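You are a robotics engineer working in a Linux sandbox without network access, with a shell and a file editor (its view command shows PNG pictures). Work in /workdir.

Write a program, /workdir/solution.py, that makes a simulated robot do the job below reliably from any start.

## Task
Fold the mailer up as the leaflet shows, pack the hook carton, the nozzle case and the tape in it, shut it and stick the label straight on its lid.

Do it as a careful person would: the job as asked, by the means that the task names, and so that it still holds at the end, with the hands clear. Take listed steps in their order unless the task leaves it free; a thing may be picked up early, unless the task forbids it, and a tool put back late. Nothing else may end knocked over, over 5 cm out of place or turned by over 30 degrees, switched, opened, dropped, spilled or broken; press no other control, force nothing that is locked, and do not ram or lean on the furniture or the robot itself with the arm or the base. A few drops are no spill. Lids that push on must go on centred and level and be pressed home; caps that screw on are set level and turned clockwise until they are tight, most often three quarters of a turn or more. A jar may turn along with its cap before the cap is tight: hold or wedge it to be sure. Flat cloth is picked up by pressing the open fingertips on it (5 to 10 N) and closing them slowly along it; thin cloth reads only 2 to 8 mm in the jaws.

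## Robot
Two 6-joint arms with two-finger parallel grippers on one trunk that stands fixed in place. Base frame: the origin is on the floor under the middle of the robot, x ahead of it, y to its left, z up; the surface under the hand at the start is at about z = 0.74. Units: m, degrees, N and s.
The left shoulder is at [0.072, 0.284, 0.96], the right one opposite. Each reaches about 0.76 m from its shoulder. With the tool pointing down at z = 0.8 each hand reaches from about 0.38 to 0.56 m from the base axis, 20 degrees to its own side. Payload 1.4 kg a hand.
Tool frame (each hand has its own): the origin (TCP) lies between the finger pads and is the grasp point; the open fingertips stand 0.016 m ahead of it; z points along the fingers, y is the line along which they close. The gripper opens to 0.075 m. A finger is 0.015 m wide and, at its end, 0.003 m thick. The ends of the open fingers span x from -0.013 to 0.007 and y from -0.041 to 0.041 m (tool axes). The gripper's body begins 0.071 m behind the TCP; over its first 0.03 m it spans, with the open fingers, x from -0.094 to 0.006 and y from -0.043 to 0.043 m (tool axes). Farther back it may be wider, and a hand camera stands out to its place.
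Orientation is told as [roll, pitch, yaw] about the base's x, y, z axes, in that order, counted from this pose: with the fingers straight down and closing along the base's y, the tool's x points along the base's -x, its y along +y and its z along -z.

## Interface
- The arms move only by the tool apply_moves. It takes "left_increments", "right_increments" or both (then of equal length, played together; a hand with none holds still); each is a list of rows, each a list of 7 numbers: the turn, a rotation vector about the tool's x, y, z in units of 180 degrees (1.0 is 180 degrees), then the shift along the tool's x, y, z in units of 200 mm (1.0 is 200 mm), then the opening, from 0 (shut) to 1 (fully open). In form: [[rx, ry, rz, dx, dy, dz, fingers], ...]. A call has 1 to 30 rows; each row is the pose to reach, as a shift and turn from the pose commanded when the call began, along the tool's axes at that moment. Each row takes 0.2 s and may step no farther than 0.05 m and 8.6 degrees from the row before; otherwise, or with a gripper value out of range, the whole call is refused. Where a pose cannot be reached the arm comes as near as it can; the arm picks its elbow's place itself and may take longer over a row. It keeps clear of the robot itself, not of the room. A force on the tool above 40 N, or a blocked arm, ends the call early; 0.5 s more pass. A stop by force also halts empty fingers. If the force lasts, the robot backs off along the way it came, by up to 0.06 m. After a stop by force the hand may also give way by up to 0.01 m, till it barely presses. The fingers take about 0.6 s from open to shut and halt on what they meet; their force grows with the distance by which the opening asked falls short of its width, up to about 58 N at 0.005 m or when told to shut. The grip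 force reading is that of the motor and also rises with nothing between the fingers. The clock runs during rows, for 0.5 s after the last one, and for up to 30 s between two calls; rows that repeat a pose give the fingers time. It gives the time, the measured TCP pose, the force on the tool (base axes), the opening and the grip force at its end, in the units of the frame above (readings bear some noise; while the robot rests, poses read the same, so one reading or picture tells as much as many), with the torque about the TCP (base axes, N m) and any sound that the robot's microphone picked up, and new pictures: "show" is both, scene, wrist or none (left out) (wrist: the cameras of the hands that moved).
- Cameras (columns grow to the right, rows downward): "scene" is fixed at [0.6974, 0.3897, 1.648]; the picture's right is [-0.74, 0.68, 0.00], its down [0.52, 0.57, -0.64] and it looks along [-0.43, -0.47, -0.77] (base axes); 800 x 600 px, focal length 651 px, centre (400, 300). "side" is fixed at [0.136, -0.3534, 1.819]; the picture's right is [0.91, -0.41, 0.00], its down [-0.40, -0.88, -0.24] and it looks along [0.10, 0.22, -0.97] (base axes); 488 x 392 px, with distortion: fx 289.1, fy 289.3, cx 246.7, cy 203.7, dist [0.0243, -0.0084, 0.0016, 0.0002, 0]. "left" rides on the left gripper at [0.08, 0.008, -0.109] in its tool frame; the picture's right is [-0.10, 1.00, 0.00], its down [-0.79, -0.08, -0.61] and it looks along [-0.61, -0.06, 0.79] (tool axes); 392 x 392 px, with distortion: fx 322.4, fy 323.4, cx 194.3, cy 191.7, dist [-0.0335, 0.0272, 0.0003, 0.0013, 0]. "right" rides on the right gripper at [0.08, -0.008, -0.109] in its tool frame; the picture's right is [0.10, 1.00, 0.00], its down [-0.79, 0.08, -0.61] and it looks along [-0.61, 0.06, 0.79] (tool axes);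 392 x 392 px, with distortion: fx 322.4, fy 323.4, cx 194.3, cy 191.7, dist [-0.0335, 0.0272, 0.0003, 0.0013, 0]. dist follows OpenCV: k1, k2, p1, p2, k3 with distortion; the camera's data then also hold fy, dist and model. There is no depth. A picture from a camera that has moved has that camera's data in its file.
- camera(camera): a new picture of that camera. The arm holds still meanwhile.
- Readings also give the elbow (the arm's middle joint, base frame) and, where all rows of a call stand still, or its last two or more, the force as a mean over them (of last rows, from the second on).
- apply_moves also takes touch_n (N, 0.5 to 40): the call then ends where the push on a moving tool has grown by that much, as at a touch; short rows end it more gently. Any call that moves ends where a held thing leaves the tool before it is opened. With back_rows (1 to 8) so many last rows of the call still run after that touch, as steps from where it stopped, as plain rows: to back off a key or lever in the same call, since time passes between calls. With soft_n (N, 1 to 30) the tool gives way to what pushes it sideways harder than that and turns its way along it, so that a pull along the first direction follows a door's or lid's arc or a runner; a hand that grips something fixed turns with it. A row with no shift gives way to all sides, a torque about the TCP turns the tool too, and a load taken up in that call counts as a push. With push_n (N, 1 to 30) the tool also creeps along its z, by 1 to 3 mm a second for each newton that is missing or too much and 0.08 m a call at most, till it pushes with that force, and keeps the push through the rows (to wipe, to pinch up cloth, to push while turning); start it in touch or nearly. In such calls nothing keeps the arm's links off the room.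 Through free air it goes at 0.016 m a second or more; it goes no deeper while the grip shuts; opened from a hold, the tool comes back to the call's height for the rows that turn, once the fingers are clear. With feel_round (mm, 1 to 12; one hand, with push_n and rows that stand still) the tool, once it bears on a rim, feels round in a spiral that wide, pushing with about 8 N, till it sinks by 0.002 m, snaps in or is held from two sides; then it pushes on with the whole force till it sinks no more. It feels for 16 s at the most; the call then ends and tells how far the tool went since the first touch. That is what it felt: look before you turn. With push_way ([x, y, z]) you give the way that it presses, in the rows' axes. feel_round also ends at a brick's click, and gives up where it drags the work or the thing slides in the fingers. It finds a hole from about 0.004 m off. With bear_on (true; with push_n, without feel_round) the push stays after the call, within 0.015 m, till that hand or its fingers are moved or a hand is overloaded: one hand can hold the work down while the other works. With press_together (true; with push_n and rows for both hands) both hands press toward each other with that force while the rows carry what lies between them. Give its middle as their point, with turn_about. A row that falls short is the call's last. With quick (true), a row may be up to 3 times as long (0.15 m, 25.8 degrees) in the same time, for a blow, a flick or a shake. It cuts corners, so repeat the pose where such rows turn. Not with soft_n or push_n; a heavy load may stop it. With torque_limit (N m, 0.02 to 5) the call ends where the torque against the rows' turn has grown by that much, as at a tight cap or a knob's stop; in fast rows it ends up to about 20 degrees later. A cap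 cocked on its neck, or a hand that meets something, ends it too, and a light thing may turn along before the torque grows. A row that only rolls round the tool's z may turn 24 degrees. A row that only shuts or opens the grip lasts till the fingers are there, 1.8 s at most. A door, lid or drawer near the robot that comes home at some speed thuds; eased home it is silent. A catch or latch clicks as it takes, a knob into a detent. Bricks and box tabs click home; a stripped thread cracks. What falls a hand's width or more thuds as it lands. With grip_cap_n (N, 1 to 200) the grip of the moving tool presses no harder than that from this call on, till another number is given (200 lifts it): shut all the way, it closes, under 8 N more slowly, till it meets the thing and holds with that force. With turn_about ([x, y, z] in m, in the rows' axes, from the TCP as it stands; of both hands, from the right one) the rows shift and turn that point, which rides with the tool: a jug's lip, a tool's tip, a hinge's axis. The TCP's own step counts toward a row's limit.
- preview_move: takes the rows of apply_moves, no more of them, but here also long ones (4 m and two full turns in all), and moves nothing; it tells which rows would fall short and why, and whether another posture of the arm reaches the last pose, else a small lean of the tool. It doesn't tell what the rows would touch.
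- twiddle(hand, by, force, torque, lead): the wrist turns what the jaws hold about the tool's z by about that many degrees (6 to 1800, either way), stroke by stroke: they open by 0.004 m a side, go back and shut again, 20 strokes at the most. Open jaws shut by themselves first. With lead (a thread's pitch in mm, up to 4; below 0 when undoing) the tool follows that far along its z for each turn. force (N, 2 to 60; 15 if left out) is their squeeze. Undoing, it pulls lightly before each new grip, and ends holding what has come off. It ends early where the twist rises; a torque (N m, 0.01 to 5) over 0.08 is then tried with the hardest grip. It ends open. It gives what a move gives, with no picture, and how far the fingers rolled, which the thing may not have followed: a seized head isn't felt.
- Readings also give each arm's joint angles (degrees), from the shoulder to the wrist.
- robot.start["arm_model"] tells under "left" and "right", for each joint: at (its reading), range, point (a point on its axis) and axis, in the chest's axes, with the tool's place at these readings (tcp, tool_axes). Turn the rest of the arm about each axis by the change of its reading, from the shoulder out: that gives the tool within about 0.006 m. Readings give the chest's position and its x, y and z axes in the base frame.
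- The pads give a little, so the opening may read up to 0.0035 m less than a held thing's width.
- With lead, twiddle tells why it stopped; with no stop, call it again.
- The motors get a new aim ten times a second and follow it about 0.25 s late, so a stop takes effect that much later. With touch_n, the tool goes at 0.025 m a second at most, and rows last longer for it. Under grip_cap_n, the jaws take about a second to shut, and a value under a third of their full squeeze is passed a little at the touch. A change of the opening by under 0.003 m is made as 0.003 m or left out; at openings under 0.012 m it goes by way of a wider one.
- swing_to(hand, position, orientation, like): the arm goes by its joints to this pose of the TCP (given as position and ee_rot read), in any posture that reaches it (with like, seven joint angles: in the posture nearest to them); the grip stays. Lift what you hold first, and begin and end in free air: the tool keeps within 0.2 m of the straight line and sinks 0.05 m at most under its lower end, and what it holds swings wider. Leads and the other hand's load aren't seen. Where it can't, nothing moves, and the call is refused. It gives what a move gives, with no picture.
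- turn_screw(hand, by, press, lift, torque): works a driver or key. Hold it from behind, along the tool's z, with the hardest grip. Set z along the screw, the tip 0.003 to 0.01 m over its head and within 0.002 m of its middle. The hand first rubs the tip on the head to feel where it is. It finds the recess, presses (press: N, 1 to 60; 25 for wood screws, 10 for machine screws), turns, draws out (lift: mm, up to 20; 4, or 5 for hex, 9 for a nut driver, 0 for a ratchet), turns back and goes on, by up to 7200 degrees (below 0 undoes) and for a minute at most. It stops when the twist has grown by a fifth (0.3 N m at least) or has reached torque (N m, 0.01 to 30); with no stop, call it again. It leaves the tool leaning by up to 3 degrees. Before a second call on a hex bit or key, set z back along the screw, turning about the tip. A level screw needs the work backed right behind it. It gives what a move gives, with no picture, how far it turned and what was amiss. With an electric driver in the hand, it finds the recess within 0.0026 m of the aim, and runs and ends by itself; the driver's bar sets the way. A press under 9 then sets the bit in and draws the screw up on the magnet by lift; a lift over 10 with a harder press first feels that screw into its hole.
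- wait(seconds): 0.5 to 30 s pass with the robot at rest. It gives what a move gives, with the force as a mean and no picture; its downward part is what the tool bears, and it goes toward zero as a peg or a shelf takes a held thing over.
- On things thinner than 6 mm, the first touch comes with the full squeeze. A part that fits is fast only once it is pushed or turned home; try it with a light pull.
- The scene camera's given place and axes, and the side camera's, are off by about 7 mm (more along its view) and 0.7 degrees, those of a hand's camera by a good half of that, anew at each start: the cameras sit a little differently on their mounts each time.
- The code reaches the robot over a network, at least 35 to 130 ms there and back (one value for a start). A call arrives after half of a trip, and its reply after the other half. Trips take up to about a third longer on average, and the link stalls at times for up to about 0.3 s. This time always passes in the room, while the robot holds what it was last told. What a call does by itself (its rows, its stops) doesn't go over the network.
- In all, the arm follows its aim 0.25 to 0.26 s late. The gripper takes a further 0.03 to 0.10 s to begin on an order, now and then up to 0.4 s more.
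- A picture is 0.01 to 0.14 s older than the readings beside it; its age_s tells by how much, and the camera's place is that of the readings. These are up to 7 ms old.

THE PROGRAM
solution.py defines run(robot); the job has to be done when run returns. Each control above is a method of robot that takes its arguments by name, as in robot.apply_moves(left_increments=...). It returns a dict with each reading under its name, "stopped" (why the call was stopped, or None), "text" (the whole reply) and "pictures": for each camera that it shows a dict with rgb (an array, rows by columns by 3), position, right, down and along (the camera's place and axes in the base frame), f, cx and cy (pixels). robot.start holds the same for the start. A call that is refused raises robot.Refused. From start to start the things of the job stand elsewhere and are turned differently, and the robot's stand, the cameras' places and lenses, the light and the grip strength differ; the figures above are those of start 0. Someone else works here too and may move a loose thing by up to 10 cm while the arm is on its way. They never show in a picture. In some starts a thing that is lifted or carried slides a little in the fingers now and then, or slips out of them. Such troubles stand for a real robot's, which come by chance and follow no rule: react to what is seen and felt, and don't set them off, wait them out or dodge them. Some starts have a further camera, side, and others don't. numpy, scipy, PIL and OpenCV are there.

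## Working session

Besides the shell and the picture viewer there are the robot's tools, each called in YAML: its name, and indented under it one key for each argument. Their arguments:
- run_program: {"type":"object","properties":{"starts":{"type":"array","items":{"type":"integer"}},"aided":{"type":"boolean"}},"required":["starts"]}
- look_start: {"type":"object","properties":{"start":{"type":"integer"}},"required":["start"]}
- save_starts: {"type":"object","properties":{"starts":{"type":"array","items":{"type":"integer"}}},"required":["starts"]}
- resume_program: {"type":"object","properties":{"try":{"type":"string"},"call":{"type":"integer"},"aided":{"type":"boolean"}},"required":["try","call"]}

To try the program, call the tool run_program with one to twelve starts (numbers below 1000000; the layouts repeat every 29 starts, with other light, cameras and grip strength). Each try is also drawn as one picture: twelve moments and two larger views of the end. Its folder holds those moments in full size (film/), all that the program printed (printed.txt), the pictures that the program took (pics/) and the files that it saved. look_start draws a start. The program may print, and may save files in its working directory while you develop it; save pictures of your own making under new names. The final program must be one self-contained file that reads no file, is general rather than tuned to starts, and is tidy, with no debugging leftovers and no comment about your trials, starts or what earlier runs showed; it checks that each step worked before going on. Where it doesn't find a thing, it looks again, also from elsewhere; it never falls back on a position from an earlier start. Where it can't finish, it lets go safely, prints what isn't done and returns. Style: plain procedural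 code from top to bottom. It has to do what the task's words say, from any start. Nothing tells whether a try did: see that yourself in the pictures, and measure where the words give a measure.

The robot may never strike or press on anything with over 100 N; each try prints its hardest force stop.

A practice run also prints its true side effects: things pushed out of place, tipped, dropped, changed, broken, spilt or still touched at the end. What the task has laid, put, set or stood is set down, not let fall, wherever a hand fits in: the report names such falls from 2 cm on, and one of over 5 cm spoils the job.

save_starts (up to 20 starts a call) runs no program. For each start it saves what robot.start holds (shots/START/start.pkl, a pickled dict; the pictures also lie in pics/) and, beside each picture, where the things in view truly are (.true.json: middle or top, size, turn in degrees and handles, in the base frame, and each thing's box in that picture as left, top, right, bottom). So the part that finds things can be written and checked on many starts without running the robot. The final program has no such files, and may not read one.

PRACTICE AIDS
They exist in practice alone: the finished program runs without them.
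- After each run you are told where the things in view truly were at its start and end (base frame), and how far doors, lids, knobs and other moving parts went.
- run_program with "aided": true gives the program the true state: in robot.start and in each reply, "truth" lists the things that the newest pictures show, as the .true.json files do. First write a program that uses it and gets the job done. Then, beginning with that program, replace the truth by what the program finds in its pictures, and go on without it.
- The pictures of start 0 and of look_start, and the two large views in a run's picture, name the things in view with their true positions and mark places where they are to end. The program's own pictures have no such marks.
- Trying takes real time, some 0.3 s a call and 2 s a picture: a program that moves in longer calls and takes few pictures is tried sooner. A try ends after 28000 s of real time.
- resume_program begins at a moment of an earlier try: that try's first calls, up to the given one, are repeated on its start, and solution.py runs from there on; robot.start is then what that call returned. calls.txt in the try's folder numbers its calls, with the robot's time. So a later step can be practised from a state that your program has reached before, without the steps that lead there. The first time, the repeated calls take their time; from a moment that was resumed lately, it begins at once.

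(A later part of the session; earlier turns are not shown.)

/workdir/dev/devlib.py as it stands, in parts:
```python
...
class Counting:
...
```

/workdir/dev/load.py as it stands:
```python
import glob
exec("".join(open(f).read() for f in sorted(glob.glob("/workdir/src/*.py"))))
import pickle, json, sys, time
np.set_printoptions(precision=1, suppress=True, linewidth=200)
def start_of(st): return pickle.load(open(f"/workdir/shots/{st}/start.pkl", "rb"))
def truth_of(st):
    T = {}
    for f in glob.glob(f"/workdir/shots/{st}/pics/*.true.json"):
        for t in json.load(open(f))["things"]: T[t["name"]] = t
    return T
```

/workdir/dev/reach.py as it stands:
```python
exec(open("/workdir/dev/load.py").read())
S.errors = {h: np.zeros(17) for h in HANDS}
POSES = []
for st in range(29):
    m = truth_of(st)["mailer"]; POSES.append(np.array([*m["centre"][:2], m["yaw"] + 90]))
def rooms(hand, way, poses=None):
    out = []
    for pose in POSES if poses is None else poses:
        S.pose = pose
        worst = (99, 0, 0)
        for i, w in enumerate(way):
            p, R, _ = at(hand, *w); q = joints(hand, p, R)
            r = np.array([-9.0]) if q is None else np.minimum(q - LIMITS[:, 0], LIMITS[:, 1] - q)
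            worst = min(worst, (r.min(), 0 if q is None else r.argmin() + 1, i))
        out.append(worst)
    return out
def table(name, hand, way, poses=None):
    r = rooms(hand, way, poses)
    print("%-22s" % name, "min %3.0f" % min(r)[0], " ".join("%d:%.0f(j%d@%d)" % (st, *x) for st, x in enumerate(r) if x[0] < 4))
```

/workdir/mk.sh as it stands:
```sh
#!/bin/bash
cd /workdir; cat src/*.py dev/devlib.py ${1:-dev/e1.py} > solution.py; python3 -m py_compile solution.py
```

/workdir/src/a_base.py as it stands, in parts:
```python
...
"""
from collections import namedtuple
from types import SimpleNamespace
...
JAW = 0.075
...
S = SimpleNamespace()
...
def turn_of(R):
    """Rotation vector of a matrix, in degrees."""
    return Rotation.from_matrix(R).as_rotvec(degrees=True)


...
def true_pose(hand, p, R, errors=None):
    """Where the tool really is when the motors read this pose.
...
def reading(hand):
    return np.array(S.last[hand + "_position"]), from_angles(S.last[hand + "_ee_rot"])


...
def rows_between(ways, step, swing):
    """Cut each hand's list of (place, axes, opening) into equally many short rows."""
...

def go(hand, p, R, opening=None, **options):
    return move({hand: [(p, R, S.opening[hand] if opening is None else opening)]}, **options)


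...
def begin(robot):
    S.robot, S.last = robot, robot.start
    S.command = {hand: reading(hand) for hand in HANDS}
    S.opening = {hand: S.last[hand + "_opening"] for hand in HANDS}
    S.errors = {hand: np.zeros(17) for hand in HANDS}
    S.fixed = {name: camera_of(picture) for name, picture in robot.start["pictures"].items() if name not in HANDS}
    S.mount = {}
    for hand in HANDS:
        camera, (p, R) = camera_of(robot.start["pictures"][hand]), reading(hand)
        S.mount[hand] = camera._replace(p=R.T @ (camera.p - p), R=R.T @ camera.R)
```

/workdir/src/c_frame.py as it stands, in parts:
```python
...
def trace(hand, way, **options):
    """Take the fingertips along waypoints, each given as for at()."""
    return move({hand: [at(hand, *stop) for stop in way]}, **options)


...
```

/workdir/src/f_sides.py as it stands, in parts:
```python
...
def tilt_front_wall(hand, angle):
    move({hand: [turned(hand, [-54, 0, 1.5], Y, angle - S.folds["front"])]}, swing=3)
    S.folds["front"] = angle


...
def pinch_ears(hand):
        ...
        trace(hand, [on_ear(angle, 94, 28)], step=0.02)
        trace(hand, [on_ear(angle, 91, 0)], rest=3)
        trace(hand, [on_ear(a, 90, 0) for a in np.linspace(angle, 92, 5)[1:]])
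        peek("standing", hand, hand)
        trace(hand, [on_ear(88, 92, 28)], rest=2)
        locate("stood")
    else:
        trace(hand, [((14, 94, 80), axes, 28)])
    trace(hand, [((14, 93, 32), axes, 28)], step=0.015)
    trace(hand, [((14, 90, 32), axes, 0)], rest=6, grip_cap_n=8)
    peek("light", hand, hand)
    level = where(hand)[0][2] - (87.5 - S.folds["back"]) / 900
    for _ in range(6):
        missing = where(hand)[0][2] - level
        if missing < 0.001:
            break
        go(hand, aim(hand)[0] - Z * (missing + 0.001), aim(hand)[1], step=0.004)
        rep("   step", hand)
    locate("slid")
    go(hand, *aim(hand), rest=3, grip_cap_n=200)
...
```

```bash
cd /workdir && cat src/b_cam.py dev/devlib.py dev/e2.py
```

```text
# ---------------------------------------------------------------- cameras

Camera = namedtuple("Camera", "p R focal centre dist")
View = namedtuple("View", "name camera rgb")


def camera_of(picture):
    axes = Rotation.from_matrix(np.column_stack([picture[k] for k in ("right", "down", "along")])).as_matrix()
    return Camera(np.array(picture["position"], float), axes,
                  np.array([picture["f"], picture.get("fy", picture["f"])]),
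                  np.array([picture["cx"], picture["cy"]]), np.array(picture.get("dist", np.zeros(5)), float))


def nudged(camera, change):
    """The camera shifted (mm) and turned (degrees) along its parent's axes."""
    return camera._replace(p=camera.p + change[:3] / 1000, R=turn(change[3:], 1) @ camera.R)


def hand_camera(hand, read, errors=None):
    e = S.errors[hand] if errors is None else errors
    p, R = true_pose(hand, *read, e)
    mount = nudged(S.mount[hand], e[11:])
    return mount._replace(p=p + R @ mount.p, R=R @ mount.R)


def project(camera, points):
    """Pixels of points; those behind the camera or far outside its view land off the picture."""
    local = (points - camera.p) @ camera.R
    depth = np.maximum(local[..., 2], 1e-3)
    x, y = np.clip(local[..., 0] / depth, -1.5, 1.5), np.clip(local[..., 1] / depth, -1.5, 1.5)
    k1, k2, p1, p2, k3 = camera.dist
    r2 = x * x + y * y
    gain = 1 + r2 * (k1 + r2 * (k2 + r2 * k3))
    bent = np.stack([x * gain + 2 * p1 * x * y + p2 * (r2 + 2 * x * x),
                     y * gain + p1 * (r2 + 2 * y * y) + 2 * p2 * x * y], -1)
    return bent * camera.focal + camera.centre


def look(name):
    rgb = S.robot.camera(camera=name)["pictures"][name]["rgb"]
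    return View(name, hand_camera(name, reading(name)) if name in HANDS else S.fixed[name], rgb)


def top_view(view, centre, z, half, cell):
    """The picture laid onto a level plane: rows run along x, columns along y. Also where it has data."""
    steps = np.arange(-round(half / cell), round(half / cell) + 1) * cell
    x, y = np.meshgrid(centre[0] + steps, centre[1] + steps, indexing="ij")
    pixels = project(view.camera, np.stack([x, y, np.full_like(x, z)], -1)).astype(np.float32)
    seen = ((pixels >= 0) & (pixels <= np.array(view.rgb.shape[1::-1]) - 1)).all(-1)
    return cv2.remap(view.rgb, pixels[..., 0], pixels[..., 1], cv2.INTER_LINEAR).astype(np.float32), seen


# ---------------------------------------------------------------- the flat blank

BOARD = 0.003
# Left half of the blank's outline (u, v in mm), in runs that have card on their right.
OUTLINE = [
    [(-118.5, 11), (-118.5, 89)],
    [(-116.5, 91), (-114.8, 115.3), (-100.6, 139.5), (-60, 139.5)],
    [(-55.1, 143), (-55.1, 158)],
    [(-51.2, 160), (-47.8, 227.3), (-42, 227.3)],
    [(-14, 227.3), (14, 227.3)],
    [(42, 227.3), (47.8, 227.3), (51.2, 160)],
    [(55.1, 158), (55.1, 143)],
    [(60, 139.5), (100.6, 139.5), (114.8, 115.3), (115.7, 104)],
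    [(127.4, 102.8), (135.4, 113.6), (148.6, 126.4), (165.3, 138), (196.8, 138), (216.5, 84)],
    [(226, 77.5), (263, 77.5), (272.6, 74.4), (279.5, 67.4), (282.8, 58), (282.8, 0)]]
SLOTS = [[(17, 84.5), (39, 84.5)], [(39, 89), (17, 89)], [(-39, 84.5), (-17, 84.5)], [(-17, 89), (-39, 89)]]


def frame_of(pose):
    """Origin and axes of the mailer from its x, y and yaw."""
    return np.array([pose[0], pose[1], TABLE]), turn(Z, pose[2])


def outline_points(pose):
    """Points along the flat blank's upper edge, and the way out of the card at each."""
    points, normals = [], []
    for line in OUTLINE + SLOTS:
        for a, b in zip(np.array(line[:-1], float), np.array(line[1:], float)):
            length, along = np.linalg.norm(b - a), unit(b - a)
            count = max(1, int((length - 3) / 4))
            for distance in 1.5 + (length - 3) * (np.arange(count) + 0.5) / count:
                for mirror in ([1, 1, 1], [1, -1, 1]):
                    points.append(np.r_[(a + distance * along) / 1000, BOARD] * mirror)
                    normals.append(np.r_[-along[1], along[0], 0] * mirror)
    origin, axes = frame_of(pose)
    return np.array(points) @ axes.T + origin, np.array(normals) @ axes.T


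def find_blank(views):
    """Rough x, y and yaw of the blank, by sliding its shape over the card-coloured part of the table."""
    cell, half, centre = 0.005, 0.7, (0.4, 0.0)
    votes = 0
    for view in views:
        rgb, seen = top_view(view, centre, TABLE, half, cell)
        warmth, bright = np.log((rgb[..., 0] + 5) / (rgb[..., 2] + 5)), rgb.mean(-1)
        lit = seen & (bright > 70)
        warmth -= np.percentile(warmth[lit], 25)
        votes = votes + (lit & (warmth > 0.25) & (warmth < 0.9)) * 1.0 - (lit & (warmth < 0.18) & (bright < 215))
    side = np.array([corner for line in OUTLINE for corner in line]) / 1000
    shape = np.vstack([side, side[::-1] * [1, -1]])
    best = (-np.inf, None)
    for yaw in range(-60, 61, 2):
        inside = np.zeros((131, 131), np.uint8)
        cv2.fillPoly(inside, [np.int32((shape @ turn(Z, yaw)[:2, :2].T / cell + 65)[:, ::-1] * 16)], 1, shift=4)
        rim = cv2.dilate(inside, np.ones((11, 11), np.uint8)) - inside
        score = cv2.filter2D(np.float32(votes), -1, np.float32(inside) - 1.5 * rim, borderType=cv2.BORDER_CONSTANT)
        row, column = np.unravel_index(score.argmax(), score.shape)
        if score.max() / inside.sum() > best[0]:
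            best = (score.max() / inside.sum(), np.r_[centre + np.array([row, column]) * cell - half, yaw])
    return best


def fit_outline(view, pose, reach=40):
    """The camera's true place that puts the blank's outline on its edges in the picture.

    Gives the camera, the covariance of its place (mm, degrees) and how many edge points agree.
    """
    smooth = cv2.GaussianBlur(np.float32(view.rgb), (0, 0), 0.7)
    warmth, bright = smooth[..., 0] - smooth[..., 2], smooth.mean(-1)
    points, normals = outline_points(pose)
    change = np.zeros(6)
    for span in [r for r in (40, 25, 15, 8, 5, 3, 3) if r <= reach]:
        camera = nudged(view.camera, change)
        pixels = project(camera, points)
        along = project(camera, points + 0.001 * np.cross(normals, Z)) - pixels
        out = np.c_[-along[:, 1], along[:, 0]] / (np.linalg.norm(along, axis=1, keepdims=True) + 1e-9)
        out *= np.sign(((project(camera, points + 0.001 * normals) - pixels) * out).sum(1, keepdims=True))
        offsets = np.arange(-span - 3, span + 3.01, 0.5)
        line = (pixels[:, None] + offsets[:, None] * out[:, None])[..., ::-1].transpose(2, 0, 1)
        warm, light = (map_coordinates(layer, line, order=1, cval=np.nan) for layer in (warmth, bright))
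        drop = np.nan_to_num((warm[:, 4:-8] - warm[:, 8:-4]) * (light[:, 12:] > 70) * (light[:, :-12] > 90))
        shift, strength = peak(drop, offsets[6:-6])
        found = strength > 15
        if found.sum() < 20:
            return view.camera, None, 0
        edge = (pixels + shift[:, None] * out)[found]

        def misses(x):
            return ((project(nudged(view.camera, x), points[found]) - edge) * out[found]).sum(1)

        prior = np.diag([1 / 20 ** 2] * 3 + [1 / 6 ** 2] * 3) * max(1, span / 3) ** 3
        change, covariance = robust_steps(misses, change, prior, max(0.5, span / 5))
    return nudged(view.camera, change), covariance, int((np.abs(misses(change)) < 0.7).sum())


def peak(profiles, offsets):
    """Place and height of each row's highest value; no height where that lies at an end."""
    rows, top = np.arange(len(profiles)), profiles.argmax(1)
    inner = np.clip(top, 1, profiles.shape[1] - 2)
    before, height, after = (profiles[rows, inner + k] for k in (-1, 0, 1))
    fraction = np.clip(0.5 * (before - after) / np.minimum(before + after - 2 * height, -1e-6), -1, 1)
    return offsets[inner] + fraction * (offsets[1] - offsets[0]), height * (top == inner)


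def robust_steps(misses, x, prior, scale, count=4):
    """Gauss-Newton steps that give little weight to misses far over the scale."""
    for _ in range(count):
        miss = misses(x)
        slopes = np.column_stack([(misses(x + 0.01 * e) - miss) / 0.01 for e in np.eye(len(x))])
        weight = 1 / (1 + (miss / scale) ** 2)
        normal = slopes.T @ (weight[:, None] * slopes) + prior
        x = x - np.linalg.solve(normal, slopes.T @ (weight * miss) + prior @ x)
    return x, np.linalg.inv(normal)


# ---------------------------------------------------------------- calibration

FINGERTIPS = np.array([[0.006, -0.039, 0.016], [0.006, 0.039, 0.016]])
ERROR_SIZES = np.array([2] * 6 + [6] * 3 + [0.7] * 2 + [4] * 3 + [0.7] * 3, float)


def fingertip_pixels(hand, views):
    """The ends of the open fingers: they stay dark while the background changes."""
    lightest = np.sort([np.float32(view.rgb).mean(-1) for view in views], 0)[-len(views) // 3]
    tips = []
    for guess in project(S.mount[hand], FINGERTIPS):
        left, top = np.int32(guess) - 40
        patch = cv2.resize(lightest[top:top + 85, left:left + 80], None, fx=4, fy=4, interpolation=cv2.INTER_CUBIC)
        dark = patch < (np.percentile(patch, 3) + np.median(patch[:100])) / 2
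        _, labels, boxes, _ = cv2.connectedComponentsWithStats(np.uint8(dark))
        finger = 1 + boxes[1:, cv2.CC_STAT_AREA].argmax()
        end = boxes[finger, cv2.CC_STAT_TOP]
        tips.append([left + (np.where(labels[end + 8] == finger)[0].mean() + 0.5) / 4 - 0.5, top + end / 4 - 0.5])
    return np.array(tips)


def viewing_poses(hand, pose):
    """Tool poses of many kinds from which the hand's camera sees much of the blank."""
    s, (origin, axes) = SIGN[hand], frame_of(pose)
    poses = []
    for u, v, yaw, ahead, inward in [
            (50, 70, -15, 0, 0), (60, 30, 20, -25, 0), (30, 60, 45, 15, 10), (80, 60, 60, -10, 30), (20, 20, 85, 0, 0),
            (40, 60, 90, 30, -5), (60, 90, 115, -10, -10), (70, 20, 110, 10, 35), (40, 100, 55, 5, -20)]:
        R = axes @ turn(Y, -ahead) @ turn(X, -s * inward) @ turn(Z, -s * yaw) @ DOWN
        target = origin + axes @ [u / 1000, s * v / 1000, 0]
        toward_shoulder = unit([0.06, 0.3 * s, TABLE] - target)
        sight = R @ [-0.5, 0, 0.866]
        for retreat in np.arange(0, 0.16, 0.02):
            camera = target + retreat * toward_shoulder + sight * 0.25 / sight[2]
            p = camera - R @ S.mount[hand].p
            if room(hand, p, R) > 5 and camera[0] > 0.2 and p[2] > TABLE + 0.09:
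                poses.append((p, R))
                break
    return poses


def survey(hand, pose):
    """Look at the blank from all round; for each view the reading and the camera's place in the mailer's frame."""
    origin, axes = frame_of(pose)
    views, sightings = [], []
    for p, R in viewing_poses(hand, pose):
        go(hand, p, R, JAW, step=0.045, rest=1)
        views.append(look(hand))
        camera, covariance, count = fit_outline(views[-1], pose)
        if count >= 50:
            spread = np.kron(np.eye(2), axes)
            covariance = spread.T @ covariance @ spread * 0.3 + np.diag([1.0] * 3 + [0.04] * 3)
            sightings.append((reading(hand), axes.T @ (camera.p - origin), axes.T @ camera.R,
                              np.linalg.cholesky(np.linalg.inv(covariance)).T))
    if len(sightings) < 4:
        raise Failed("the mailer is not seen well enough by the %s hand" % hand)
    return sightings, fingertip_pixels(hand, views)


def calibrate(pose, surveys):
    """Set both arms' errors from their surveys, and give the mailer's pose in the frame that they then share."""
    def misses(x):
        origin, axes = frame_of(pose + x[:3] * [0.001, 0.001, 1])
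        parts = [x[:3] / [15, 15, 2]]
        for hand, errors in zip(HANDS, x[3:].reshape(2, -1)):
            sightings, tips = surveys[hand]
            parts += [errors / ERROR_SIZES, (project(nudged(S.mount[hand], errors[11:]), FINGERTIPS) - tips).ravel() / 0.5]
            for read, p, R, weight in sightings:
                camera = hand_camera(hand, read, errors)
                parts.append(weight @ np.r_[(axes.T @ (camera.p - origin) - p) * 1000, turn_of(axes.T @ camera.R @ R.T)])
        return np.concatenate(parts)

    fit = least_squares(misses, np.zeros(37), loss="soft_l1", f_scale=2.0, diff_step=None, max_nfev=25)
    S.errors = dict(zip(HANDS, fit.x[3:].reshape(2, -1)))
    return pose + fit.x[:3] * [0.001, 0.001, 1]


def find_mailer():
    """Find the blank and use it as the target that calibrates the arms and the fixed cameras."""
    move({hand: [park_pose(hand)] for hand in HANDS}, step=0.045)
    views = [look(name) for name in S.fixed]
    score, pose = find_blank(views)
    surveys = {}
    for hand in HANDS:
        surveys[hand] = survey(hand, pose)
        go(hand, *park_pose(hand), step=0.045)
    S.pose = calibrate(pose, surveys)
    for view in views:
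        camera, _, count = fit_outline(view, S.pose, reach=15)
        if count >= 80:
            S.fixed[view.name] = camera


# ---------------------------------------------------------------- dev only
import pickle, time, os
np.set_printoptions(precision=1, suppress=True, linewidth=200)
LOG = []
_T0 = time.time()
_look0 = look
def look(name):
    r = S.robot.camera(camera=name)
    v = View(name, hand_camera(name, reading(name)) if name in HANDS else S.fixed[name], r["pictures"][name]["rgb"])
    S.truth = r.get("truth")
    LOG.append(dict(tag=getattr(S, "tag", ""), name=name, cam=tuple(v.camera), rgb=v.rgb, truth=S.truth, t=S.last["t"], hands={h: (*where(h), S.last[h + "_opening"]) for h in HANDS}, pose=getattr(S, "pose", None), folds=dict(getattr(S, "folds", {}))))
    return v
def dump():
    pickle.dump(LOG, open("log.pkl", "wb"))
class Counting:
    def __init__(self, robot, n=0): self.r = robot; self.n = n; self.start = robot.start
    def __getattr__(self, k):
        f = getattr(self.r, k)
        if k == "Refused": return f
        def g(**kw):
            self.n += 1
            return f(**kw)
        return g
def checkpoint(name):
    d = {k: v for k, v in vars(S).items() if k != "robot"}
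    d["last"] = {k: v for k, v in d["last"].items() if k != "pictures"}
    d["fixed"] = {k: tuple(v) for k, v in S.fixed.items()}; d["mount"] = {k: tuple(v) for k, v in S.mount.items()}
    d["calls"] = S.robot.n
    pickle.dump(d, open(f"ck_{name}.pkl", "wb"))
    print("CK", name, "call", S.robot.n, "t", S.last["t"], "wall %.0f" % (time.time() - _T0))
def restore(robot, path):
    vars(S).update(pickle.load(open(path, "rb")))
    S.fixed = {k: Camera(*v) for k, v in S.fixed.items()}; S.mount = {k: Camera(*v) for k, v in S.mount.items()}
    S.robot = Counting(robot, S.calls)
def local(p):
    o, A = frame_of(S.pose)
    return A.T @ (p - o) * 1000
def rep(tag, *hands):
    o, A = frame_of(S.pose)
    for h in hands or HANDS:
        p, R = where(h); pa, Ra = aim(h)
        print(tag, h[0], "tip", local(p + R @ TIP), "lag", A.T @ (p + R @ TIP - pa - Ra @ TIP) * 1000, "rot", A.T @ turn_of(R @ Ra.T), "F", A.T @ S.last[h + "_ft_force"], "op %.1f" % (S.last[h + "_opening"] * 1000), S.last["stopped"] or "", *[l for l in S.last["text"].split("\n") if "reach" in l or "sound" in l or "click" in l])
def angles(tag, *cams):
    S.tag = tag; T = {}
    for c in cams or ("scene",):
        look(c)
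        T.update({t["name"]: t for t in S.truth or []})
    m = T.get("mailer")
    short = lambda n: "".join(w[0] for w in n.split()[1:]).upper()
    print(tag, "TRUE", m and (np.round(np.array(m["centre"]) * 1000), m["yaw"] + 90, m["tilt"]), " ".join("%s=%.0f" % (short(n), t["now"]) for n, t in sorted(T.items()) if "now" in t and abs(t["now"]) > 1))
    return T
def tell(tag, *hands):
    T = {t["name"]: t for t in S.last.get("truth") or []}
    m = T.get("mailer")
    short = lambda n: "".join(w[0] for w in n.split()[1:]).upper()
    print(tag, "t%.0f" % S.last["t"], m and ((local(np.array(m["centre"]))[:2]), "%.0f" % (m["yaw"] + 90 - S.pose[2]), m["tilt"]), " ".join("%s=%.0f" % (short(n), t["now"]) for n, t in sorted(T.items()) if "now" in t and abs(t["now"]) > 1))
    for h in hands: rep("   ", h)
    return T
_move0 = move
def move(ways, **kw):
    for h, way in ways.items():
        r = [round(room(h, *read_pose(h, *w[:2]))) for w in way]
        if min(r) < 3: print("ROOM", h, r)
    ok = _move0(ways, **kw)
    if not ok:
        print("SHORT", S.last["stopped"], [l for l in S.last["text"].split("\n") if "reach" in l])
        if not kw.get("touch_n"): dump(); raise SystemExit
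    for l in S.last["text"].split("\n"):
        if any(k in l for k in ("sound", "click", "heard", "thud")): print("SOUND", l)
    return ok
FULL = {"front": "front wall", "back": "back wall", "lid": "lid", "flap": "tuck flap"}
for _h in HANDS: FULL.update({_h + " front ear": _h + " front ear", _h + " back ear": _h + " back ear", _h + " wing": _h + " lid wing", _h + " outer": _h + " outer wall", _h + " top": _h + " wall top", _h + " inner": _h + " inner wall"})
def true_state(*cams):
    T = {}
    for c in cams or ("scene", "side"):
        look(c); T.update({t["name"]: t for t in S.truth or []})
    m = T["mailer"]; pose = np.array([*m["centre"][:2], (m["yaw"] + 90 + 90) % 180 - 90])
    piv = [T["mailer " + n] for n in ("back wall", "front wall") if "mailer " + n in T]
    if not hasattr(S, "gauge"): S.gauge = S.pose - pose
    folds = dict(getattr(S, "folds", {}))
    folds.update({k: T["mailer " + n]["now"] for k, n in FULL.items() if "mailer " + n in T})
    S.fresh = {k for k, n in FULL.items() if "mailer " + n in T}
    if "back" not in S.fresh:
        for n, lid in (("lid", 0), ("left lid wing", 0.45), ("right lid wing", 0.45), ("tuck flap", 0.62)):
            if "mailer " + n in T and (not lid or abs(folds.get("lid", 0)) < 5):
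                d = turn(Z, -pose[2]) @ (np.array(T["mailer " + n]["pivot"]) - [*pose[:2], 0.7415])
                folds["back"] = np.degrees(np.arctan2(d[2], d[0] - 0.054)) - lid * folds.get("lid", 0); S.fresh.add("back"); break
    return pose + S.gauge, folds, m["tilt"], T
def cheat(tag="", *cams):
    S.tag = tag
    pose, S.folds, tilt, S.T = true_state(*cams)
    print(tag, "t%.0f" % S.last["t"], "moved", local(np.r_[pose[:2], TABLE])[:2], "%.0f" % (pose[2] - S.pose[2]), "tilt", tilt, " ".join("%s=%.0f%s" % ("".join(w[0] for w in k.split()).upper() if " " in k else k, v, "" if k in S.fresh else "?") for k, v in S.folds.items() if abs(v) > 2))
    S.pose = pose
def preview(hand, stops):
    p0, R0 = S.command[hand]; rows = []
    for st in stops:
        p, R, op = at(hand, *st); p, R = read_pose(hand, p, R)
        rows.append([*(turn_of(R0.T @ R) / 180), *(R0.T @ (p - p0) / 0.2), op / JAW])
    return S.robot.preview_move(**{hand + "_increments": rows})

def locate(tag=""):
    cheat(tag)

def fine(tag=""):
    S.tag = tag; f = true_state("scene")[1]
    print(tag, " ".join("%s=%.1f" % ("".join(w[0] for w in k.split()).upper() if " " in k else k, v) for k, v in f.items() if abs(v) > 2 and k in S.fresh))

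def peek(tag, cam, *hands):
    S.tag = tag; look(cam)
    short = lambda n: "".join(w[0] for w in n.split()[1:]).upper()
    print(tag, " ".join("%s=%.1f" % (short(t["name"]), t["now"]) for t in sorted(S.truth or [], key=lambda t: t["name"]) if "now" in t and abs(t["now"]) > 2))
    for h in hands: rep("    ", h); print("       grip %.1f" % S.last[h + "_grip_force"])
def run(robot):
    restore(robot, "/workdir/runs/072_start28/ck_c.pkl")
    tilt_front_wall("right", 88); locate("tilted")
    pinch_ears("left"); let_go("right", 45, 70); locate("pinched"); checkpoint("d")
    ok = roll_side("right"); locate("rolled"); checkpoint("e")
    if ok:
        let_go("left", 28, 80); locate("swapped"); checkpoint("f")
        ok = roll_side("left"); locate("rolled"); checkpoint("g")
    if ok:
        let_go("left", 30, 80); let_go("right", 30, 80); move({h: [park_pose(h)] for h in HANDS}); locate("done"); checkpoint("h")
    dump()
```

```bash
cd /workdir && ls runs | tail -12 && cat runs/075_start28/printed.txt && ls runs/075_start28 && cat dev/show.py dev/geo.py dev/t2.py
```

```text
064_start28
065_start28
066_start28
067_start28
068_start28
069_start28
070_start28
071_start28
072_start28
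073_start28
074_start28
075_start28
tilted t260 moved [-0.  3.] 1 tilt 0 LFE=87? LO=42 LT=14 RFE=80 RO=38 RT=7 RI=3 back=67 RBE=78 RW=-16? front=86 LBE=82?
standing BW=92.3 FW=86.2 LBE=90.5 LFE=87.4 LOW=42.0 LWT=13.6 RFE=80.0 ROW=36.8
     l tip [31.6 92.4 28.8] lag [0.1 2.4 1. ] rot [ 0.3 -0.1  0.9] F [-2.3  2.   5.9] op 2.1 
       grip 56.4
stood t269 moved [ 2. -0.] 0 tilt 0 LFE=87 LO=42 LT=14 RFE=80 RO=37 RT=7? RI=3? back=82 RBE=78? RW=-16? front=86 LBE=82
light FW=86.2 LBE=90.5 LFE=89.9 LOW=42.0 LWT=13.6 RFE=80.0 ROW=36.8 RWT=6.9
     l tip [15.2 92.4 32.1] lag [1.2 2.4 0.1] rot [ 0.3 -0.1  0.4] F [-2.4  1.   1.5] op 2.4 
       grip 55.9
   step l tip [14.1 92.6 28.2] lag [0.1 2.6 2.7] rot [ 0.6 -0.1  0.4] F [-3.   1.5  7.4] op 2.7 
   step l tip [13.6 92.7 25.6] lag [-0.4  2.7  2.8] rot [ 0.6 -0.   0.3] F [-6.6  3.7  9. ] op 3.0 
slid t275 moved [ 1. -0.] 0 tilt 0 LFE=90 LO=42 LT=14 RFE=80 RO=35 RT=7? RI=3? back=88 RBE=82 RW=-16? front=86 LBE=91
firm FW=85.9 LBE=91.6 LFE=91.9 LOW=41.9 LWT=13.6 RBE=84.0 RFE=80.0 ROW=35.2
     l tip [17.3 90.7 23.7] lag [4.3 0.7 6.6] rot [ 0.1 -1.2  0.8] F [-8.4  2.5 12.6] op 2.1 
       grip 56.8
pinched t281 moved [ 5. -2.] -2 tilt 0 LFE=91 LO=42 LT=14 RFE=80 RO=35? RT=7? RI=3 back=90 RBE=82? RW=-16? front=66 LBE=92
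CK d call 201 t 281.2 wall 62
over LBE=93.2 LFE=93.2 LOW=41.9 LWT=13.6 RBE=89.8 RFE=94.8 RIW=20.3 ROW=90.3 RWT=62.0
     r tip [ -9.1 -51.5  80.4] lag [0.9 0.6 2.8] rot [ 0.5 -0.5  0.4] F [-3.6 -3.1  2. ] op 9.9 
       grip 0.0
open LBE=93.3 LFE=93.2 LOW=41.9 LWT=13.6 RBE=89.4 RFE=94.3 RIW=19.7 RLW=-16.3 ROW=88.5 RWT=71.4
     r tip [ -8.7 -73.5  77.2] lag [1.3 3.3 2.2] rot [ 0.5 -0.4 -0.1] F [0.8 2.2 2.3] op 70.2 
       grip 0.3
half LBE=93.0 LFE=92.9 LOW=41.9 LWT=13.6 RBE=89.3 RFE=88.3 RIW=58.0 ROW=87.1 RWT=65.8
     r tip [ -8.  -73.1  46.6] lag [2.  3.9 3.6] rot [ 1.1 -0.6  0.2] F [-0.4  1.2  3.2] op 56.4 
       grip 0.2
SHORT stopped in row 4 (right hand): the held thing left the tool; the commanded pose is now the measured one []
calls.txt
ck_d.pkl
film
film.png
log.pkl
pics
printed.txt
solution.py
import sys, pickle, cv2, numpy as np, glob
run = sorted(glob.glob(f"/workdir/runs/{sys.argv[1]}*"))[-1]
L = pickle.load(open(run + "/log.pkl", "rb"))
if len(sys.argv) == 2:
    print([(i, e["tag"], e["name"]) for i, e in enumerate(L)]); sys.exit()
idx = eval("list(" + sys.argv[2] + ")") if sys.argv[2] != "all" else range(len(L))
size = int(sys.argv[3]) if len(sys.argv) > 3 else 392
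cols = int(sys.argv[4]) if len(sys.argv) > 4 else 4
sys.path.insert(0, "/workdir/dev"); exec(open("/workdir/dev/load.py").read())
ims = []
for i in idx:
    e = L[i]; im = e["rgb"][..., ::-1]
    if e["name"] in ("scene", "side"):
        cam = Camera(*e["cam"]); c = np.array([e["pose"][0] + 0.02, e["pose"][1], 0.8]); q = project(cam, c)
        r = cam.focal[0] * 0.22 / np.linalg.norm(c - cam.p)
        M = np.array([[size / 2 / r, 0, size / 2 - q[0] * size / 2 / r], [0, size / 2 / r, size / 2 - q[1] * size / 2 / r]])
        im = cv2.warpAffine(im, M, (size, size), flags=cv2.INTER_CUBIC)
    else: im = cv2.resize(im[::-1, ::-1], (size, size), interpolation=cv2.INTER_CUBIC)
    im = np.ascontiguousarray(im); cv2.putText(im, f"{i % len(L)} {e['tag']} {e['name']}", (3, 14), 0, 0.5, (0, 0, 255), 1); ims.append(im)
while len(ims) % cols and len(ims) > cols: ims.append(ims[0] * 0)
cv2.imwrite("/workdir/v/a.png", np.vstack([np.hstack(ims[i:i + cols]) for i in range(0, len(ims), cols)]))
exec(open("/workdir/dev/reach.py").read())
def grid(*r): return np.stack(np.meshgrid(*[np.linspace(a, b, max(2, int(abs(b - a) / s) + 1)) for a, b, s in r], indexing="ij"), -1).reshape(-1, 3)
def shell(*r):
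    g = grid(*r); lo, hi = g.min(0), g.max(0)
    return g[((g == lo) | (g == hi)).any(1)]
_house = shell((-94, 6, 7), (-43, 43, 7), (-101, -71, 7))
_cyl = np.array([[-44 + 31 * np.cos(a), 31 * np.sin(a), z] for a in np.arange(0, 6.28, 0.3) for z in np.arange(-200, -100, 8)])
_cam = shell((-17, 17, 7), (-17, 17, 7), (-25, 3, 7)) @ turn(Y, -37.5).T + [80, 0, -109]
_brk = shell((0, 75, 8), (-10, 10, 10), (-130, -118, 12))
_ball = np.array([[np.cos(a) * np.cos(b), np.sin(a) * np.cos(b), np.sin(b)] for a in np.arange(0, 6.28, 0.35) for b in np.arange(-1.4, 1.5, 0.35)])
def finger_pts(op, start=0):
    P = []
    for d in np.arange(start, 87, 3.0):
        x0 = max(-7 - d * 0.84, -62); t = 3 + d * 0.19
        for x in np.linspace(x0, 7, max(2, int((7 - x0) / 4))):
            for s in (1, -1): P += [[x, s * op / 2, 16 - d], [x, s * (op / 2 + t), 16 - d]]
    return np.array(P)
_F = {}; FEEDER = False
def hand_parts(hand, w):
    """points in the mailer frame (mm)"""
    p, R, op = at(hand, *w); o, A = frame_of(S.pose)
    k = round(op * 1000)
    if k not in _F: _F[k] = finger_pts(k)
    f = lambda P: (P @ R.T + (p - o) * 1000) @ A
    parts = dict(finger=f(_F[k]), house=f(_house), cyl=f(_cyl), cam=f(np.vstack([_cam, _brk])))
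    q = joints(hand, p, R)
    if q is not None:
        s = SIGN[hand]; Rq = turn(Z, -s * q[0]); pp = np.array([0.06, 0.3 * s, 0.96]) + 0.02 * Rq[:, 0]
        Rq = Rq @ turn(Y, q[1]); el = pp + UPPER_ARM * Rq[:, 2]; Rq = Rq @ turn(Y, q[2]); j4 = el + Rq @ [-FOREARM[1], 0, FOREARM[0]]
        Rq = Rq @ turn(Y, q[3]); j5 = j4 + WRIST_LINK * Rq[:, 2]
        C = [j5 + Rq[:, 0] * t for t in (-0.05, -0.025, 0, 0.02)] + [j4, (j4 + j5) / 2] + [el + (j4 - el) * t for t in np.arange(0.3, 1, 0.12)]
        parts["arm"] = (np.vstack([c * 1000 + _ball * 38 for c in C]) - o * 1000) @ A
    return parts, q
def panel_dist(P, name, placed):
    R, p = placed[name]; L = (P - p) @ R; poly = np.array(PANELS[name][3], float)
    dz = np.abs(L[:, 2] - 1.5) - 1.5
    a = poly; b = np.roll(poly, -1, 0); d = b - a
    t = np.clip(((L[:, None, :2] - a) * d).sum(-1) / (d * d).sum(-1), 0, 1)
    e = np.linalg.norm(L[:, None, :2] - a - t[..., None] * d, axis=-1).min(1)
    y = L[:, 1:2]; cross = ((a[:, 1] > y) != (b[:, 1] > y)) & (L[:, :1] < a[:, 0] + (y - a[:, 1]) * d[:, 0] / np.where(d[:, 1] == 0, 1e-9, d[:, 1]))
    e = np.where(cross.sum(1) % 2 == 1, 0, e)
    return np.hypot(e, np.maximum(dz, 0)).min()
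def clear(hand, w, folds, skip=()):
    """sorted list of (clearance, part, against)"""
    parts, q = hand_parts(hand, w); placed = placings(folds); o, A = frame_of(S.pose); out = []
    for k, P in parts.items():
        if k != "finger": out.append(((P[:, 2] - np.where((P[:, 1] < -150) & ((P[:, 0] > 60) | (P[:, 1] < -235)), 20, 3)).min(), k, "table"))
        W = P @ A.T + o * 1000
        out.append((np.hypot(np.maximum(W[:, 0] - 140, 0), np.maximum(np.abs(W[:, 2] - 895) - 25, 0)).min() - 35, k, "body"))
        if hand == "left" and FEEDER: out.append((np.hypot(np.maximum(255 - P[:, 1], 0), np.maximum(P[:, 2] - 78, 0)).min(), k, "feeder"))
        for n in PANELS:
            if k == "finger" and n.replace(hand + " ", "") in skip: continue
            R, p = placed[n]; c = R @ np.r_[np.mean(PANELS[n][3], 0), 0] + p
            Q = P[np.linalg.norm(P - c, axis=1) < 150]
            if len(Q): out.append((panel_dist(Q, n, placed), k, n))
    return sorted(out), q
def qroom(q): return (-9, 0) if q is None else min(zip(np.minimum(q - LIMITS[:, 0], LIMITS[:, 1] - q), range(1, 7)))
def check(tag, hand, w, folds, skip=()):
    c, q = clear(hand, w, folds, skip)
    print("%-10s" % tag, "room %3.0f j%d" % qroom(q), None if q is None else q.round(), "; ".join("%.0f %s/%s" % x for x in c[:3]))
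def draw(items, name="a", size=380, views=((0, 0), (90, 0), (0, 90))):
    """items: list of (folds, {hand: waypoint}); orthographic views (azimuth, elevation)"""
    rows = []
    for az, el in views:
        V = turn(X, el) @ np.array([[0, -1, 0], [0, 0, -1], [1, 0, 0]]) @ turn(Z, az); row = []
        for folds, hands in items:
            im = np.full((size, size, 3), 255, np.uint8); k = size / 520
            px = lambda P: np.int32(((np.atleast_2d(P) - [20, 0, 110]) @ V.T)[:, :2] * k + size / 2)
            for h, w in hands.items():
                for part, P in hand_parts(h, w)[0].items():
                    col = dict(finger=(0, 0, 220), house=(90, 90, 90), cyl=(150, 150, 150), cam=(220, 0, 0), arm=(190, 210, 190))[part]
                    for x, y in px(P):
                        if 0 <= x < size and 0 <= y < size: im[y, x] = col
            for n, (R, p) in placings(folds).items():
                poly = np.array(PANELS[n][3], float); cv2.polylines(im, [px(np.c_[poly, np.full(len(poly), 1.5)] @ R.T + p)], True, (30, 110, 170), 1)
            row.append(im)
        rows.append(np.hstack(row))
    cv2.imwrite(f"/workdir/v/{name}.png", np.vstack(rows))
def worst(tag, hand, way, poses, skip=()):
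    """way: list of (folds, waypoint); prints the worst room over poses and the worst clearances"""
    for i, (folds, w) in enumerate(way):
        rs = []; cs = []
        for pose in poses:
            S.pose = np.array(pose, float); c, q = clear(hand, w, folds, skip); rs.append((*qroom(q), pose)); cs += c[:4]
        seen = {}
        for c in sorted(cs): seen.setdefault(c[1:], c)
        print("%-8s %d" % (tag, i), "room %3.0f j%d %s" % min(rs), "|", "; ".join("%.0f %s/%s" % x for x in list(seen.values())[:3]))
WORK = [(0.38, 0, 0), (0.38, -0.11, 0), (0.38, 0.07, 0), (0.42, -0.1, 0), (0.42, 0.06, 0)]
def up(w, dz): return (np.asarray(w[0]) + [0, 0, dz], *w[1:])
from scipy.spatial import cKDTree
def gap(wl, wr):
    A, B = hand_parts("left", wl)[0], hand_parts("right", wr)[0]
    return min((cKDTree(P).query(Q)[0].min(), a, b) for a, P in A.items() for b, Q in B.items())
exec(open("/workdir/dev/geo.py").read())
S.pose = np.array([0.39, -0.02, 0.0])
def stop(stances, upright, bend, along, off=5, high=85):
    R, p = placings({"back": upright, "left back ear": bend})["left back ear"]
    angles = [np.interp(bend, list(stances), column) for column in zip(*stances.values())]
    return R @ [high, 90 + along, -off] + p, stance(*angles), 0
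for stances in ({0: (0, 0, 56), 45: (0, 0, 58), 80: (20, 30, 52), 105: (25, 45, 35), 138: (15, 48, 28)},
                {0: (0, 0, 52), 45: (5, 5, 56), 80: (20, 32, 48), 105: (22, 48, 30), 138: (15, 48, 28)}):
  print(stances)
  for bend in np.linspace(0, 146, 10):
    w = stop(stances, 77, bend, np.interp(bend, [0, 70, 146], [32, 28, 40]))
    S.pose = np.array([0.39, -0.02, 0.0])
    parts, q = hand_parts("left", w); P = np.vstack(list(parts.values()))
    F = parts["finger"]; far = F[np.linalg.norm(F - w[0], axis=1) > 18]
    rs = []
    for pose in ((0.39, -0.15, 0), (0.39, 0.08, 0), (0.42, 0.13, 0)):
        S.pose = np.array(pose, float)
        rs += [room(h, *at(h, *w)[:2]) for h in HANDS]
    print("%3.0f" % bend, "wing", [round(panel_dist(P, "left wing", placings({"back": b}))) for b in (68, 78, 88)], "front ear %.0f" % panel_dist(P, "left front ear", placings({"front": 82})),
      "ear %.0f" % panel_dist(far, "left back ear", placings({"back": 77, "left back ear": bend})), "low", {k: round(parts[k][:, 2].min()) for k in ("house", "cam", "cyl", "arm")}, "v under 85: %.0f" % P[P[:, 2] < 85][:, 1].max(), "room %.0f" % min(rs))
```

View /workdir/start0/pics/000_scene.png

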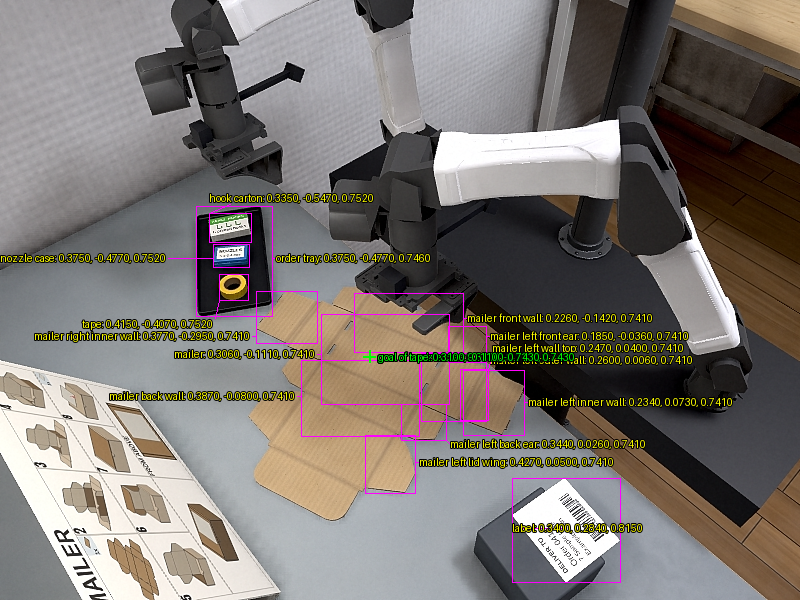

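```bash
cd /workdir && python3 - <<'E'
s = open("src/f_sides.py").read()
s = s.replace("""    trace(hand, [((14, 93, 32), axes, 28)], step=0.015)
    trace(hand, [((14, 90, 32), axes, 0)], rest=6, grip_cap_n=8)""", """    trace(hand, [((11, 93, 22), axes, 28)], step=0.015)
    trace(hand, [((11, 90, 22), axes, 0)], rest=6, grip_cap_n=8)""")
s = s.replace("(87.5 - S.folds", "(86.5 - S.folds")
open("src/f_sides.py", "w").write(s)
s = open("src/a_base.py").read()
old = s[s.index("def move(ways"):s.index("def go(hand")]
new = '''def send(rows, **options):
    """One call of up to 30 rows; gives how many of them were done, or None if a hand fell short."""
    increments = {}
    for hand in rows:
        p0, R0 = S.command[hand]
        increments[hand + "_increments"] = [
            [*(turn_of(R0.T @ R) / 180), *(R0.T @ (p - p0) / 0.2), float(np.clip(opening / JAW, 0, 1))]
            for p, R, opening in rows[hand]]
    S.last = S.robot.apply_moves(**increments, **options)
    S.heard += re.findall(r"click|thud", S.last["text"])
    fell_short = False
    for hand in rows:
        p, R, S.opening[hand] = rows[hand][-1]
        short = hand + " hand out of reach" in S.last["text"]
        S.command[hand] = reading(hand) if S.last["stopped"] or short else (p, R)
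        fell_short |= short
    return fell_short


def move(ways, step=0.035, swing=7.5, rest=0, holding=False, **options):
    """Take one or both hands through their waypoints; False if they stopped or fell short.

    Card that slips off the fingers ends a call; unless a thing is being held, the move then goes on.
    """
    rows = rows_between(ways, step, swing)
    rows = {hand: way + way[-1:] * rest for hand, way in rows.items()}
    while all(rows.values()):
        fell_short = send({hand: way[:30] for hand, way in rows.items()}, **options)
        slipped = re.search(r"row (\\d+).*left the tool", S.last["stopped"] or "")
        if slipped and not holding and not fell_short:
            ahead = {hand: way[int(slipped[1]) - 1:] for hand, way in rows.items()}
            rows = rows_between({hand: [(*true_pose(hand, p, R), opening) for p, R, opening in way]
                                 for hand, way in ahead.items()}, step, swing)
        elif S.last["stopped"] or fell_short:
            return False
        else:
            rows = {hand: way[30:] for hand, way in rows.items()}
    return True


'''
new = new.replace('"""One call of up to 30 rows; gives how many of them were done, or None if a hand fell short."""', '"""One call of up to 30 rows; tells whether a hand fell short."""')
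s = s.replace(old, new).replace("from collections import", "import re\nfrom collections import").replace("    S.robot, S.last = robot, robot.start\n", "    S.robot, S.last, S.heard = robot, robot.start, []\n")
open("src/a_base.py", "w").write(s)
s = open("dev/devlib.py").read()
s = s.replace('    S.robot = Counting(robot, S.calls)\n', '    S.robot = Counting(robot, S.calls); S.heard = []\n')
s = s.replace('''    for l in S.last["text"].split("\\n"):
        if any(k in l for k in ("sound", "click", "heard", "thud")): print("SOUND", l)
    return ok''', '''    return ok
_send0 = send
def send(rows, **kw):
    r = _send0(rows, **kw)
    if S.last["stopped"]: print("STOP", S.last["stopped"][:70])
    for l in S.last["text"].split("\\n"):
        if any(k in l for k in ("sound", "click", "heard", "thud")): print("SOUND", l)
    return r''')
open("dev/devlib.py", "w").write(s)
s = open("dev/e2.py").read()
s = s.replace('tilt_front_wall("right", 88)', 'tilt_front_wall("right", 90)')
open("dev/e2.py", "w").write(s)
E
./mk.sh dev/e2.py
```

```text
(no output)
```

resume_program:
  try: "072"
  call: 173
  aided: true

```text
refused: try: one of 064_start28, 065_start28, 066_start28, 067_start28, 068_start28, 069_start28, 070_start28, 071_start28, 072_start28, 073_start28, 074_start28, 075_start28
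```

resume_program:
  try: "072_start28"
  call: 173
  aided: true

```text
start 28: the program ran to its end; ended at 307 s after 51 calls; force stops 0; side effects: order box right side is still touched; order box right inner is still touched; order box left inner is still touched; picture: runs/076_start28/film.png
truly, at the start (base frame, m): mailer middle [0.33, 0.002, 0.741], turned -86.0 degrees; hook carton middle [0.574, -0.285, 0.752], turned -83.0 degrees; mailer inside top [0.334, 0.002, 0.743], turned -86.0 degrees; nozzle case middle [0.494, -0.289, 0.752], turned -93.0 degrees; tape middle [0.414, -0.293, 0.752], turned 93.0 degrees; label middle [0.349, 0.374, 0.815], turned -88.0 degrees; mailer left outer wall middle [0.321, 0.127, 0.741], turned to -0.0 degrees (shut 90.0, open 0.0); mailer left wall top middle [0.319, 0.163, 0.741], turned to 0.0 degrees (shut 90.0, open 0.0); mailer left back ear middle [0.407, 0.121, 0.741], turned to 0.0 degrees (shut 90.0, open 0.0); mailer left front ear middle [0.237, 0.109, 0.741], turned to -0.0 degrees (shut 90.0, open 0.0); mailer left inner wall middle [0.316, 0.198, 0.741], turned to 0.0 degrees (shut 90.0, open 0.0); mailer back wall middle [0.416, 0.007, 0.741], turned to -0.0 degrees (shut 90.0, open 0.0); mailer front wall middle [0.244, -0.004, 0.741], turned to 0.0 degrees (shut 90.0, open 0.0); mailer left lid wing middle [0.494, 0.119, 0.741], turned to 0.0 degrees (shut 90.0, open 0.0); mailer lid middle [0.501, 0.013, 0.741], turned to -0.0 degrees (shut 90.0, open 0.0); mailer right outer wall middle [0.338, -0.124, 0.741], turned to -0.0 degrees (shut 90.0, open 0.0)
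truly, at the end (base frame, m): mailer middle [0.419, -0.009, 0.741], turned -92.0 degrees; hook carton middle [0.574, -0.285, 0.752], turned -83.0 degrees; nozzle case middle [0.494, -0.289, 0.752], turned -93.0 degrees; tape middle [0.414, -0.293, 0.752], turned 93.0 degrees; label middle [0.349, 0.374, 0.815], turned -88.0 degrees; mailer right outer wall middle [0.415, -0.102, 0.774], turned to 90.0 degrees (shut 90.0, open 0.0); mailer right inner wall middle [0.416, -0.096, 0.776], turned to 99.3 degrees (shut 90.0, open 0.0); mailer right front ear middle [0.384, -0.098, 0.774], turned to 89.5 degrees (shut 90.0, open 0.0); mailer left inner wall middle [0.421, 0.046, 0.815], turned to 12.7 degrees (shut 90.0, open 0.0); mailer right wall top middle [0.415, -0.099, 0.807], turned to 81.1 degrees (shut 90.0, open 0.0); mailer left wall top middle [0.422, 0.08, 0.808], turned to 67.1 degrees (shut 90.0, open 0.0); mailer left front ear middle [0.391, 0.082, 0.774], turned to 90.0 degrees (shut 90.0, open 0.0); mailer left outer wall middle [0.422, 0.084, 0.774], turned to 90.4 degrees (shut 90.0, open 0.0); mailer left back ear middle [0.454, 0.08, 0.774], turned to 90.0 degrees (shut 90.0, open 0.0); mailer front wall middle [0.363, -0.007, 0.774], turned to 87.3 degrees (shut 90.0, open 0.0); mailer left lid wing middle [0.482, 0.095, 0.859], turned to 0.0 degrees (shut 90.0, open 0.0)
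truly, parts that move: mailer left outer wall turns from 90 (shut) to 0 (open) degrees: -0 at the start, -0 to 90.4 on the way, 90.4 at the end; mailer left wall top turns from 90 (shut) to 0 (open) degrees: 0 at the start, 0 to 67.1 on the way, 67.1 at the end; mailer left back ear turns from 90 (shut) to 0 (open) degrees: 0 at the start, 0 to 92.2 on the way, 90 at the end; mailer left front ear turns from 90 (shut) to 0 (open) degrees: -0 at the start, -0 to 92.6 on the way, 90 at the end; mailer left inner wall turns from 90 (shut) to 0 (open) degrees: 0 at the start, 0 to 12.7 on the way, 12.7 at the end; mailer back wall turns from 90 (shut) to 0 (open) degrees: -0 at the start, -0 to 87.5 on the way, 87.5 at the end; mailer front wall turns from 90 (shut) to 0 (open) degrees: 0 at the start, 0 to 89.1 on the way, 87.3 at the end; mailer left lid wing turns from 90 (shut) to 0 (open) degrees: 0 at the start, 0 to 0.1 on the way, 0 at the end
0.3 3.  1.7] rot [ 0.5 -0.   0.4] F [-1.9 -0.3  4.5] op 3.0 
slid t274 moved [0. 0.] 0 tilt 0 LFE=90 LO=41 LT=14 RFE=83 RO=36 RT=7 RI=3? back=82? RBE=79 RW=-16? front=89 LBE=91
firm FW=89.1 LBE=91.9 LFE=92.2 LOW=40.7 LWT=13.6 RBE=79.8 RFE=83.1 ROW=33.8 RWT=6.9
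     l tip [14.3 91.  16. ] lag [3.3 1.  6.3] rot [ 0.2 -0.9  0.8] F [-6.8  2.9 13.8] op 2.1 
       grip 56.7
pinched t280 moved [ 4. -2.] -2 tilt 0 LFE=92 LO=41 LT=14 RFE=83 RO=36? RT=7? RI=3 back=87 RBE=79? RW=-16? front=89 LBE=92
CK d call 200 t 280.2 wall 68
over FW=89.1 LBE=92.2 LFE=92.6 LOW=40.7 LWT=13.6 RBE=90.0 RFE=90.0 RIW=15.4 ROW=90.4 RWT=66.7
     r tip [-10.3 -52.5  80.2] lag [-0.3 -0.4  2.6] rot [ 0.1 -0.1  0.4] F [-2.9 -3.5  1.5] op 9.9 
       grip 0.0
open LBE=92.2 LFE=92.6 LOW=40.7 LWT=13.6 RBE=89.2 RFE=89.3 RIW=14.1 RLW=-16.3 ROW=87.8 RWT=78.5
     r tip [-10.1 -75.6  75.9] lag [-0.1  1.3  0.9] rot [ 0.4 -0.  -0.1] F [1.5 2.4 0.6] op 70.2 
       grip 0.3
half FW=89.1 LBE=92.2 LFE=92.6 LOW=40.7 LWT=13.6 RBE=88.9 RFE=89.1 RIW=44.1 ROW=85.3 RWT=80.1
     r tip [ -8.5 -74.1  45.7] lag [1.5 2.9 2.7] rot [ 0.8 -0.2  0.1] F [-2.5 -0.7  4. ] op 56.4 
       grip 0.2
rolled FW=89.1 LBE=92.1 LFE=92.4 LOW=40.7 LWT=13.5 RBE=89.8 RFE=89.8 RIW=60.3 ROW=90.3 RWT=99.1
     r tip [ -5.5 -82.2  27.4] lag [2.5 3.8 5.4] rot [ 0.4 -0.7 -0.1] F [-2.2 -0.1  6.5] op 24.3 
       grip 3.4
squeezed FW=87.2 LBE=91.8 LFE=92.3 LOW=40.6 LWT=13.5 RBE=89.5 RFE=89.5 RIW=108.9 ROW=89.9 RWT=71.3
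     r tip [ -5.2 -88.   26.4] lag [2.8 2.  2.4] rot [ 0.6 -0.5 -0.3] F [-0.9  0.1  1.2] op 8.4 
       grip 57.0
light FW=87.2 LBE=91.9 LFE=92.4 LOW=40.6 LWT=13.5 RBE=89.5 RFE=89.5 RIW=108.7 ROW=89.9 RWT=71.4
     r tip [ -5.7 -87.7  25.9] lag [2.3 2.3 3.9] rot [ 0.4 -0.5 -0.1] F [-1.4 -1.3  6.9] op 9.0 
       grip 14.4
SOUND heard: click, click
slid FW=87.2 LBE=92.1 LFE=92.5 LOW=40.6 LWT=13.5 RBE=89.5 RFE=89.5 RIW=99.3 ROW=90.0 RWT=81.1
     r tip [ -0.9 -88.9  10.6] lag [7.1 1.1 8.6] rot [ 0.  -1.7 -0.4] F [-5.  -2.2 14.7] op 9.3  heard: click, click
       grip 13.6
rolled t297 moved [2.  1.1] 0 tilt 0 LFE=92 LO=41 LT=14 RFE=90 RO=90 RT=81 RI=99 back=87 RBE=90 RW=-16? front=87 LBE=92
CK e call 217 t 297.0 wall 116
swapped t301 moved [0. 0.] 0 tilt 0 LFE=87 LO=36 LT=13 RFE=90 RO=90 RT=81 RI=99 back=87? RBE=90? RW=-16? front=87 LBE=82
CK f call 222 t 300.7 wall 126
SHORT None ['left hand out of reach, approached as far as the arm can: row 17 (row 17: the arm would meet the other arm; short by 0.005 m and 5.0 degrees)']
```

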